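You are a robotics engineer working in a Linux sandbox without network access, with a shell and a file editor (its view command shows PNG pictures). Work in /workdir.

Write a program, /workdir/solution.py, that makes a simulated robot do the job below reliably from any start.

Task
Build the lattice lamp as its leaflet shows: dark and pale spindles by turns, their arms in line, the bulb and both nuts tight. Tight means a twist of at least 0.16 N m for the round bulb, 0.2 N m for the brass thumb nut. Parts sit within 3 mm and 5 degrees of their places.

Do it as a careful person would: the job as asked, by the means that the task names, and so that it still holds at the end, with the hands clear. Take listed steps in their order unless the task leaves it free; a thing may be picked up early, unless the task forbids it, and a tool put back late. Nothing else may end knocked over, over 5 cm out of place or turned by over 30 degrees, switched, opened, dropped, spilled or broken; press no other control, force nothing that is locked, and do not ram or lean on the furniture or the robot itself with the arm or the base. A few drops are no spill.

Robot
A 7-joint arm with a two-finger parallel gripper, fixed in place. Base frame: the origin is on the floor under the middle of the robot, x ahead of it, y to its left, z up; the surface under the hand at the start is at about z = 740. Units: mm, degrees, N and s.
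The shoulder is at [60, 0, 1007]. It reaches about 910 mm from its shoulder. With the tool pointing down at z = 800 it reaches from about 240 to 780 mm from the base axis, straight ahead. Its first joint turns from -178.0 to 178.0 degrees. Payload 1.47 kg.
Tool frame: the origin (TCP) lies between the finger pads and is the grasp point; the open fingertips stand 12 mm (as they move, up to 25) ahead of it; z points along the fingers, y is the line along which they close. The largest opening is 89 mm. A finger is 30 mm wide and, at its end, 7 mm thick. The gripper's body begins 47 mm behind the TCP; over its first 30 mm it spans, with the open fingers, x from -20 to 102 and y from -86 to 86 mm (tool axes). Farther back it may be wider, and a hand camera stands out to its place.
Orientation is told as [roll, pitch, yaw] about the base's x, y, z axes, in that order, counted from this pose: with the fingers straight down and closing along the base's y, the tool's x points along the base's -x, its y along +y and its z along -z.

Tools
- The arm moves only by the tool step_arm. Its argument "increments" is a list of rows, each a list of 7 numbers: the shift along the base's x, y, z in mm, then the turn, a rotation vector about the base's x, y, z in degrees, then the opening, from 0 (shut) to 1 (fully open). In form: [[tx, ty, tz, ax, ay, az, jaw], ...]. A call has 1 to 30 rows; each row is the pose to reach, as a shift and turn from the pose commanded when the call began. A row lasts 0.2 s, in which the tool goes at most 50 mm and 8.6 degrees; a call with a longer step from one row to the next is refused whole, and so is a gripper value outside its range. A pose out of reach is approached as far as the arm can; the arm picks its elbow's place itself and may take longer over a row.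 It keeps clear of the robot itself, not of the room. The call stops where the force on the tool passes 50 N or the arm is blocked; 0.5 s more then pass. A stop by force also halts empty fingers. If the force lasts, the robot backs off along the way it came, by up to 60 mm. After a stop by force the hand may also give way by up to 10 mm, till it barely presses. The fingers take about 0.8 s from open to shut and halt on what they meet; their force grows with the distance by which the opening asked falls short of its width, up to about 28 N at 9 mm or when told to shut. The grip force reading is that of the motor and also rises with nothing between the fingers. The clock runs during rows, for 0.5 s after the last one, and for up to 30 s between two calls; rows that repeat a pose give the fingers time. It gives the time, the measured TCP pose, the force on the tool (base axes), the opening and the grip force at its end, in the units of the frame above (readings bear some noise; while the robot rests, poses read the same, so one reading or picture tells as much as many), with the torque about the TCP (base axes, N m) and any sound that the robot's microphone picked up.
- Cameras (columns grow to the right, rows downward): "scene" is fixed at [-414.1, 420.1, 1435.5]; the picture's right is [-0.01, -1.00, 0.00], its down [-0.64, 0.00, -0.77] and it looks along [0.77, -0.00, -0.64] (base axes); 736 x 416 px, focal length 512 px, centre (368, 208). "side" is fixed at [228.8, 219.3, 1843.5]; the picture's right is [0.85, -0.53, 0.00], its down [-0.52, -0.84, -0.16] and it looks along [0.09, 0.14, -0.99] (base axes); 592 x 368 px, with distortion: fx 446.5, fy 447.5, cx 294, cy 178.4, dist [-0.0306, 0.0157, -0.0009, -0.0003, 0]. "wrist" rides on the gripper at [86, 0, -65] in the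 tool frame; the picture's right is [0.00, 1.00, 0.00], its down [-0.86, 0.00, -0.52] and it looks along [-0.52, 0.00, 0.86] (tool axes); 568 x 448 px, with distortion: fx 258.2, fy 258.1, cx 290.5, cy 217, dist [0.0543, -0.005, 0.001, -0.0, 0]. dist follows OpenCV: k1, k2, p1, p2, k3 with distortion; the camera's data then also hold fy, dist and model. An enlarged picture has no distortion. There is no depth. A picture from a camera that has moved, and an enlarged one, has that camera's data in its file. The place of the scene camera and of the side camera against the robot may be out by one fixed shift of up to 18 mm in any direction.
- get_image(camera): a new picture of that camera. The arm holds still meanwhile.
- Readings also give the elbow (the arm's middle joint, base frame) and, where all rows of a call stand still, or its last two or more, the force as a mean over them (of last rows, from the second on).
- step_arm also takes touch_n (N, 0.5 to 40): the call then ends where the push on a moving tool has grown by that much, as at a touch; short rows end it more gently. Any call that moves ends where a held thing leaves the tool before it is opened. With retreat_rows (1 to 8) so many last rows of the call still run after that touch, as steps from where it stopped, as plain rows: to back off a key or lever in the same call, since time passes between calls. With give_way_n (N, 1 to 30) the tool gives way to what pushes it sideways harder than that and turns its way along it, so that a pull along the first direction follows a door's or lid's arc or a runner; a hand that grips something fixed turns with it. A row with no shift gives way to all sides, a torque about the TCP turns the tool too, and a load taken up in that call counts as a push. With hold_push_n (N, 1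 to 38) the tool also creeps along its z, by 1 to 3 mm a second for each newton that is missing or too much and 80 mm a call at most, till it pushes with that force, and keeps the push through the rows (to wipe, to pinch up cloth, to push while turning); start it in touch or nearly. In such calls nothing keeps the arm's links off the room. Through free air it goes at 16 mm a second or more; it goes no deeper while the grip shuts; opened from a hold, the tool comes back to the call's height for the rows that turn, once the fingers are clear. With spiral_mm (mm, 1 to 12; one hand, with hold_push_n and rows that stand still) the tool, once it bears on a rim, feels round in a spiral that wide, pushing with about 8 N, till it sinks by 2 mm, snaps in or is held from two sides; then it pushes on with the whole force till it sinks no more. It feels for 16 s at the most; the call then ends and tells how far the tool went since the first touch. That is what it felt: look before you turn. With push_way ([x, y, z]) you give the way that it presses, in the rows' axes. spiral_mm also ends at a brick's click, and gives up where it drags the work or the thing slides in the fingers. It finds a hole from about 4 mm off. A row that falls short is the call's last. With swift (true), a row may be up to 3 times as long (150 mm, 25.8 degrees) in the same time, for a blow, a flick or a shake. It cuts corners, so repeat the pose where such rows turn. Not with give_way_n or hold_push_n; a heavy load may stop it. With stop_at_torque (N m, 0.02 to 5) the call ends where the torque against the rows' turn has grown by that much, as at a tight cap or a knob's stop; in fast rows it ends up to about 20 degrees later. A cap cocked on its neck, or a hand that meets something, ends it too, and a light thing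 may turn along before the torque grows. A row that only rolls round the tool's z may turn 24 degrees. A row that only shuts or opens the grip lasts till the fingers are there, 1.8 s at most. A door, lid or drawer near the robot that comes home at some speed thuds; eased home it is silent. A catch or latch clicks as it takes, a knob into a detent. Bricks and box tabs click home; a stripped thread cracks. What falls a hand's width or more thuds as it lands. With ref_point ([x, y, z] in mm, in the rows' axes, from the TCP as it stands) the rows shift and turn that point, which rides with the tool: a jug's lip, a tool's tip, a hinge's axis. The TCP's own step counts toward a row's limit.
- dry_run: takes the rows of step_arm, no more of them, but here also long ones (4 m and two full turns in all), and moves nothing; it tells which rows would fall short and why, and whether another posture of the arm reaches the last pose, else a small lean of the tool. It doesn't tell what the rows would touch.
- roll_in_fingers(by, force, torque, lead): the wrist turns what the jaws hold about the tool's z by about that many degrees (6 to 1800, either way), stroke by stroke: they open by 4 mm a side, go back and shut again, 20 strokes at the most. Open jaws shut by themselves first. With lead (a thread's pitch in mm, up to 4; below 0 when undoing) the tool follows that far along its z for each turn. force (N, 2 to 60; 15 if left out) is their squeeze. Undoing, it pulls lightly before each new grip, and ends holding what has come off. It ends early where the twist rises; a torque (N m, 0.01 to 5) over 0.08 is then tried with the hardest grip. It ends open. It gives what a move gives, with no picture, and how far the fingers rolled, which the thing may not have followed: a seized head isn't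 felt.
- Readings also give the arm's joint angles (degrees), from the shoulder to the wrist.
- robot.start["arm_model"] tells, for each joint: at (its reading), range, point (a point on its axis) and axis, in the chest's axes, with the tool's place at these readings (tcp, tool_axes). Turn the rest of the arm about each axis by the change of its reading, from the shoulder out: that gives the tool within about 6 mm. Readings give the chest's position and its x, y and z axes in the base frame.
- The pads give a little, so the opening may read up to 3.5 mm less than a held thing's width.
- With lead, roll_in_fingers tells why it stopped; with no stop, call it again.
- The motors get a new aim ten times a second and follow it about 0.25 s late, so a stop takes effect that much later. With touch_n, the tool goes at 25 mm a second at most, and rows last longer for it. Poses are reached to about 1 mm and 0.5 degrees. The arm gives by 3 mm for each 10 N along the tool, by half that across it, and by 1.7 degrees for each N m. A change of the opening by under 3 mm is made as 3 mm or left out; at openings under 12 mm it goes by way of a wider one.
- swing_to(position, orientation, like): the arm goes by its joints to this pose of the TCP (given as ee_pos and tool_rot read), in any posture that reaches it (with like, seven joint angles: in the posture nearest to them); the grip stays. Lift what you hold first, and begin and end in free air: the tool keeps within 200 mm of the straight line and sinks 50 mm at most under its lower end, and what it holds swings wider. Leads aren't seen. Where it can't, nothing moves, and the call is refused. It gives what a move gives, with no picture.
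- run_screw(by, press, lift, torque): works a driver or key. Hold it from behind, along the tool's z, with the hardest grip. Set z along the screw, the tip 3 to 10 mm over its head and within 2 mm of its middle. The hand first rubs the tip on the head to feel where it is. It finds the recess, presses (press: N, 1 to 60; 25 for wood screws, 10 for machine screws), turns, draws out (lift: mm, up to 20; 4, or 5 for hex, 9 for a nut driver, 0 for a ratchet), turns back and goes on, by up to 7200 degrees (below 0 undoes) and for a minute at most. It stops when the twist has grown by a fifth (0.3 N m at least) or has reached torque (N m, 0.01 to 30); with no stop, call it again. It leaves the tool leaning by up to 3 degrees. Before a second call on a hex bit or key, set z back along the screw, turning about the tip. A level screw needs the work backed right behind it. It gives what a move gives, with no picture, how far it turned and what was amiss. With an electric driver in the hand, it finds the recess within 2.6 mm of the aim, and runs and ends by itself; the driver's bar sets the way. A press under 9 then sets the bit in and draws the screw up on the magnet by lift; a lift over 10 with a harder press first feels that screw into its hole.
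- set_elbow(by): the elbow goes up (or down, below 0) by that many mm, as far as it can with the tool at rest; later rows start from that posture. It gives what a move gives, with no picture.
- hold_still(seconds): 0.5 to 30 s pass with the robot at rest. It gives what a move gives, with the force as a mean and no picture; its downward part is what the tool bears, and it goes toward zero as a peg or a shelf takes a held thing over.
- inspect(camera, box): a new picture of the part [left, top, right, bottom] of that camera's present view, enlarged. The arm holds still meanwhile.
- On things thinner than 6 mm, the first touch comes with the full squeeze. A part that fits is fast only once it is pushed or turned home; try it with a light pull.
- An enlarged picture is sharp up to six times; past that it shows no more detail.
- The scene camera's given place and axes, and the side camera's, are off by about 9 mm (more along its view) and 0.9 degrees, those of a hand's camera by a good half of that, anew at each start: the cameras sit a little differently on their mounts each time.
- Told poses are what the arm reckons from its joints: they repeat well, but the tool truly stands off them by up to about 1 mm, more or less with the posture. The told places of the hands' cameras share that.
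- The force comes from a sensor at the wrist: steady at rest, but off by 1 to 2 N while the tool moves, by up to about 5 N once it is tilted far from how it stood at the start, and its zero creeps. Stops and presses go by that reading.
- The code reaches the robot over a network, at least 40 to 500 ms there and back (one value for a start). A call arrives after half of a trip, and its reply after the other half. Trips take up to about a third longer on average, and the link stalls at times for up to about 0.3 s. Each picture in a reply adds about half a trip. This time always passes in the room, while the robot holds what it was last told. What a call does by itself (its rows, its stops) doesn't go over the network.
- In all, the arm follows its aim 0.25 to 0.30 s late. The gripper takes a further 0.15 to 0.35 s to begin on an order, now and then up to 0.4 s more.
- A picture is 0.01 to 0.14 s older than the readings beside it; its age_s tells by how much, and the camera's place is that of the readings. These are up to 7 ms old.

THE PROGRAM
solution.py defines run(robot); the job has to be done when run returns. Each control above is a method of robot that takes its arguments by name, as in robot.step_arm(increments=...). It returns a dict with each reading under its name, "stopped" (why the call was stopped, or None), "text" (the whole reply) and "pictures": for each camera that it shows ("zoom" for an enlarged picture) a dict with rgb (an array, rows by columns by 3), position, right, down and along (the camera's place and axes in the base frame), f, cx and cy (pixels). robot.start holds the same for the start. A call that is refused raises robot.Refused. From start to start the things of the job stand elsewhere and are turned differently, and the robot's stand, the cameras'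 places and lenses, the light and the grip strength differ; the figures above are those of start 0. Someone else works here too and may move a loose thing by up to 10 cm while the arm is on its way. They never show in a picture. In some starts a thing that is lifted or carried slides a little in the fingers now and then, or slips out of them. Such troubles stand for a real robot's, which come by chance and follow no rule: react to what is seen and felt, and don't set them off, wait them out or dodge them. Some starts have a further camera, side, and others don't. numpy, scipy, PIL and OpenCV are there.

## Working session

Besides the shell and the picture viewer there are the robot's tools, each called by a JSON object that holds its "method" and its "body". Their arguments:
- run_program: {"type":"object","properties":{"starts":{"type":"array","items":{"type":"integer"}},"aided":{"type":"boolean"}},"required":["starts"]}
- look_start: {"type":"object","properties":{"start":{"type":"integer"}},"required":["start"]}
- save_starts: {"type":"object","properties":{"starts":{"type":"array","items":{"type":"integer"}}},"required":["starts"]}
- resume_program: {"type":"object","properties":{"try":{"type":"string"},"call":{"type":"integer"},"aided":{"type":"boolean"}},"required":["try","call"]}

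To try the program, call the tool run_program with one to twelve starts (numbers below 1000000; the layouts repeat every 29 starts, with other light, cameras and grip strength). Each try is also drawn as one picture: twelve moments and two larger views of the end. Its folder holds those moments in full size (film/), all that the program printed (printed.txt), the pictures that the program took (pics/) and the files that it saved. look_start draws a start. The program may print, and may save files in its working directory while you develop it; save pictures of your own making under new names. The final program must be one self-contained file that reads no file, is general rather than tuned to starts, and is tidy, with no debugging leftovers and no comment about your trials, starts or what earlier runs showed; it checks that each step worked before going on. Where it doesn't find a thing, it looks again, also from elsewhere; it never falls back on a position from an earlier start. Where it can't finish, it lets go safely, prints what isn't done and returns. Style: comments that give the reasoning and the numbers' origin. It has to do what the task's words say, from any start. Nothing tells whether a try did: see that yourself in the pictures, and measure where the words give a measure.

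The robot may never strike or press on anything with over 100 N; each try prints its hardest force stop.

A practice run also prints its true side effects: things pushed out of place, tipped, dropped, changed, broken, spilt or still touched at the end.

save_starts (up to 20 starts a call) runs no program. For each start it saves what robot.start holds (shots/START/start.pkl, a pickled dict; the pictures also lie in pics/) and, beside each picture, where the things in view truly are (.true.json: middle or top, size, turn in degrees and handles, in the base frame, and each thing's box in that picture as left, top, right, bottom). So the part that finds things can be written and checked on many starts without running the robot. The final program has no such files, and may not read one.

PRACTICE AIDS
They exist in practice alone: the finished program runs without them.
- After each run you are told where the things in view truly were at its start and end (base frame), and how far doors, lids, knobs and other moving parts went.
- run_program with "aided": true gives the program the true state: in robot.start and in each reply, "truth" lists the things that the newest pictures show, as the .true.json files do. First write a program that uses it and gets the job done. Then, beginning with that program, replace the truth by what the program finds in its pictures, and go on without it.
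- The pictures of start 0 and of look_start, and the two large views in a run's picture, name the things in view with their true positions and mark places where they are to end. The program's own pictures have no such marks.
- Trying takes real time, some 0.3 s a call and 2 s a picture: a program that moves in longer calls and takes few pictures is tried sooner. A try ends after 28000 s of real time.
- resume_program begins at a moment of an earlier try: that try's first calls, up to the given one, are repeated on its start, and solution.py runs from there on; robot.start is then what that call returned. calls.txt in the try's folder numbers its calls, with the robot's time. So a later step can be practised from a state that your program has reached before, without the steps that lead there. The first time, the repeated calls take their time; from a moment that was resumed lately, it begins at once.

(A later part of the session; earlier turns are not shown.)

View /workdir/v/ends053.png

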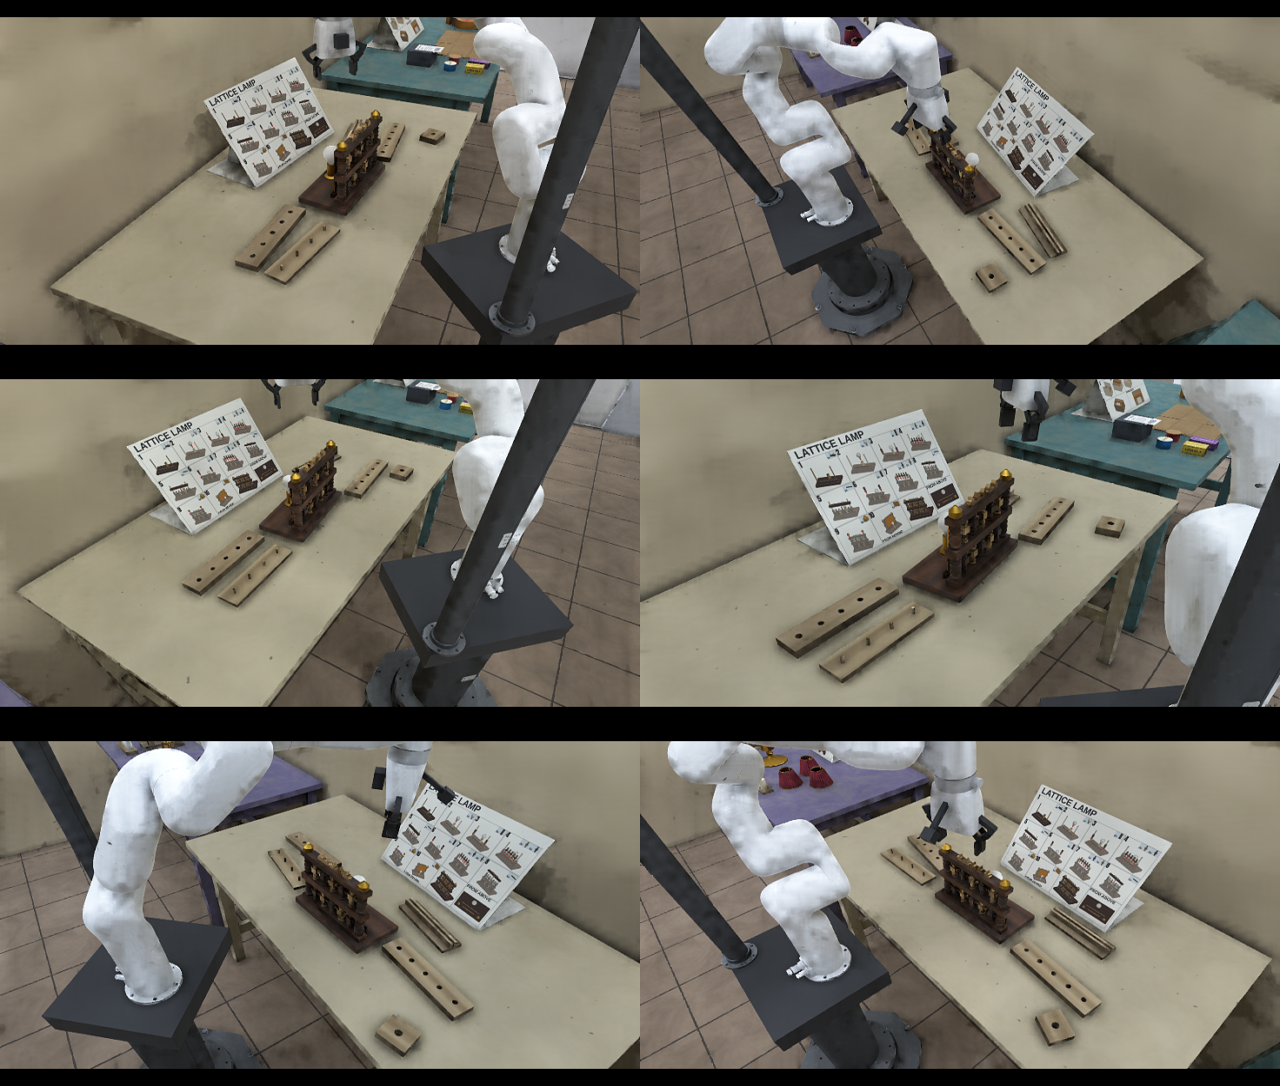

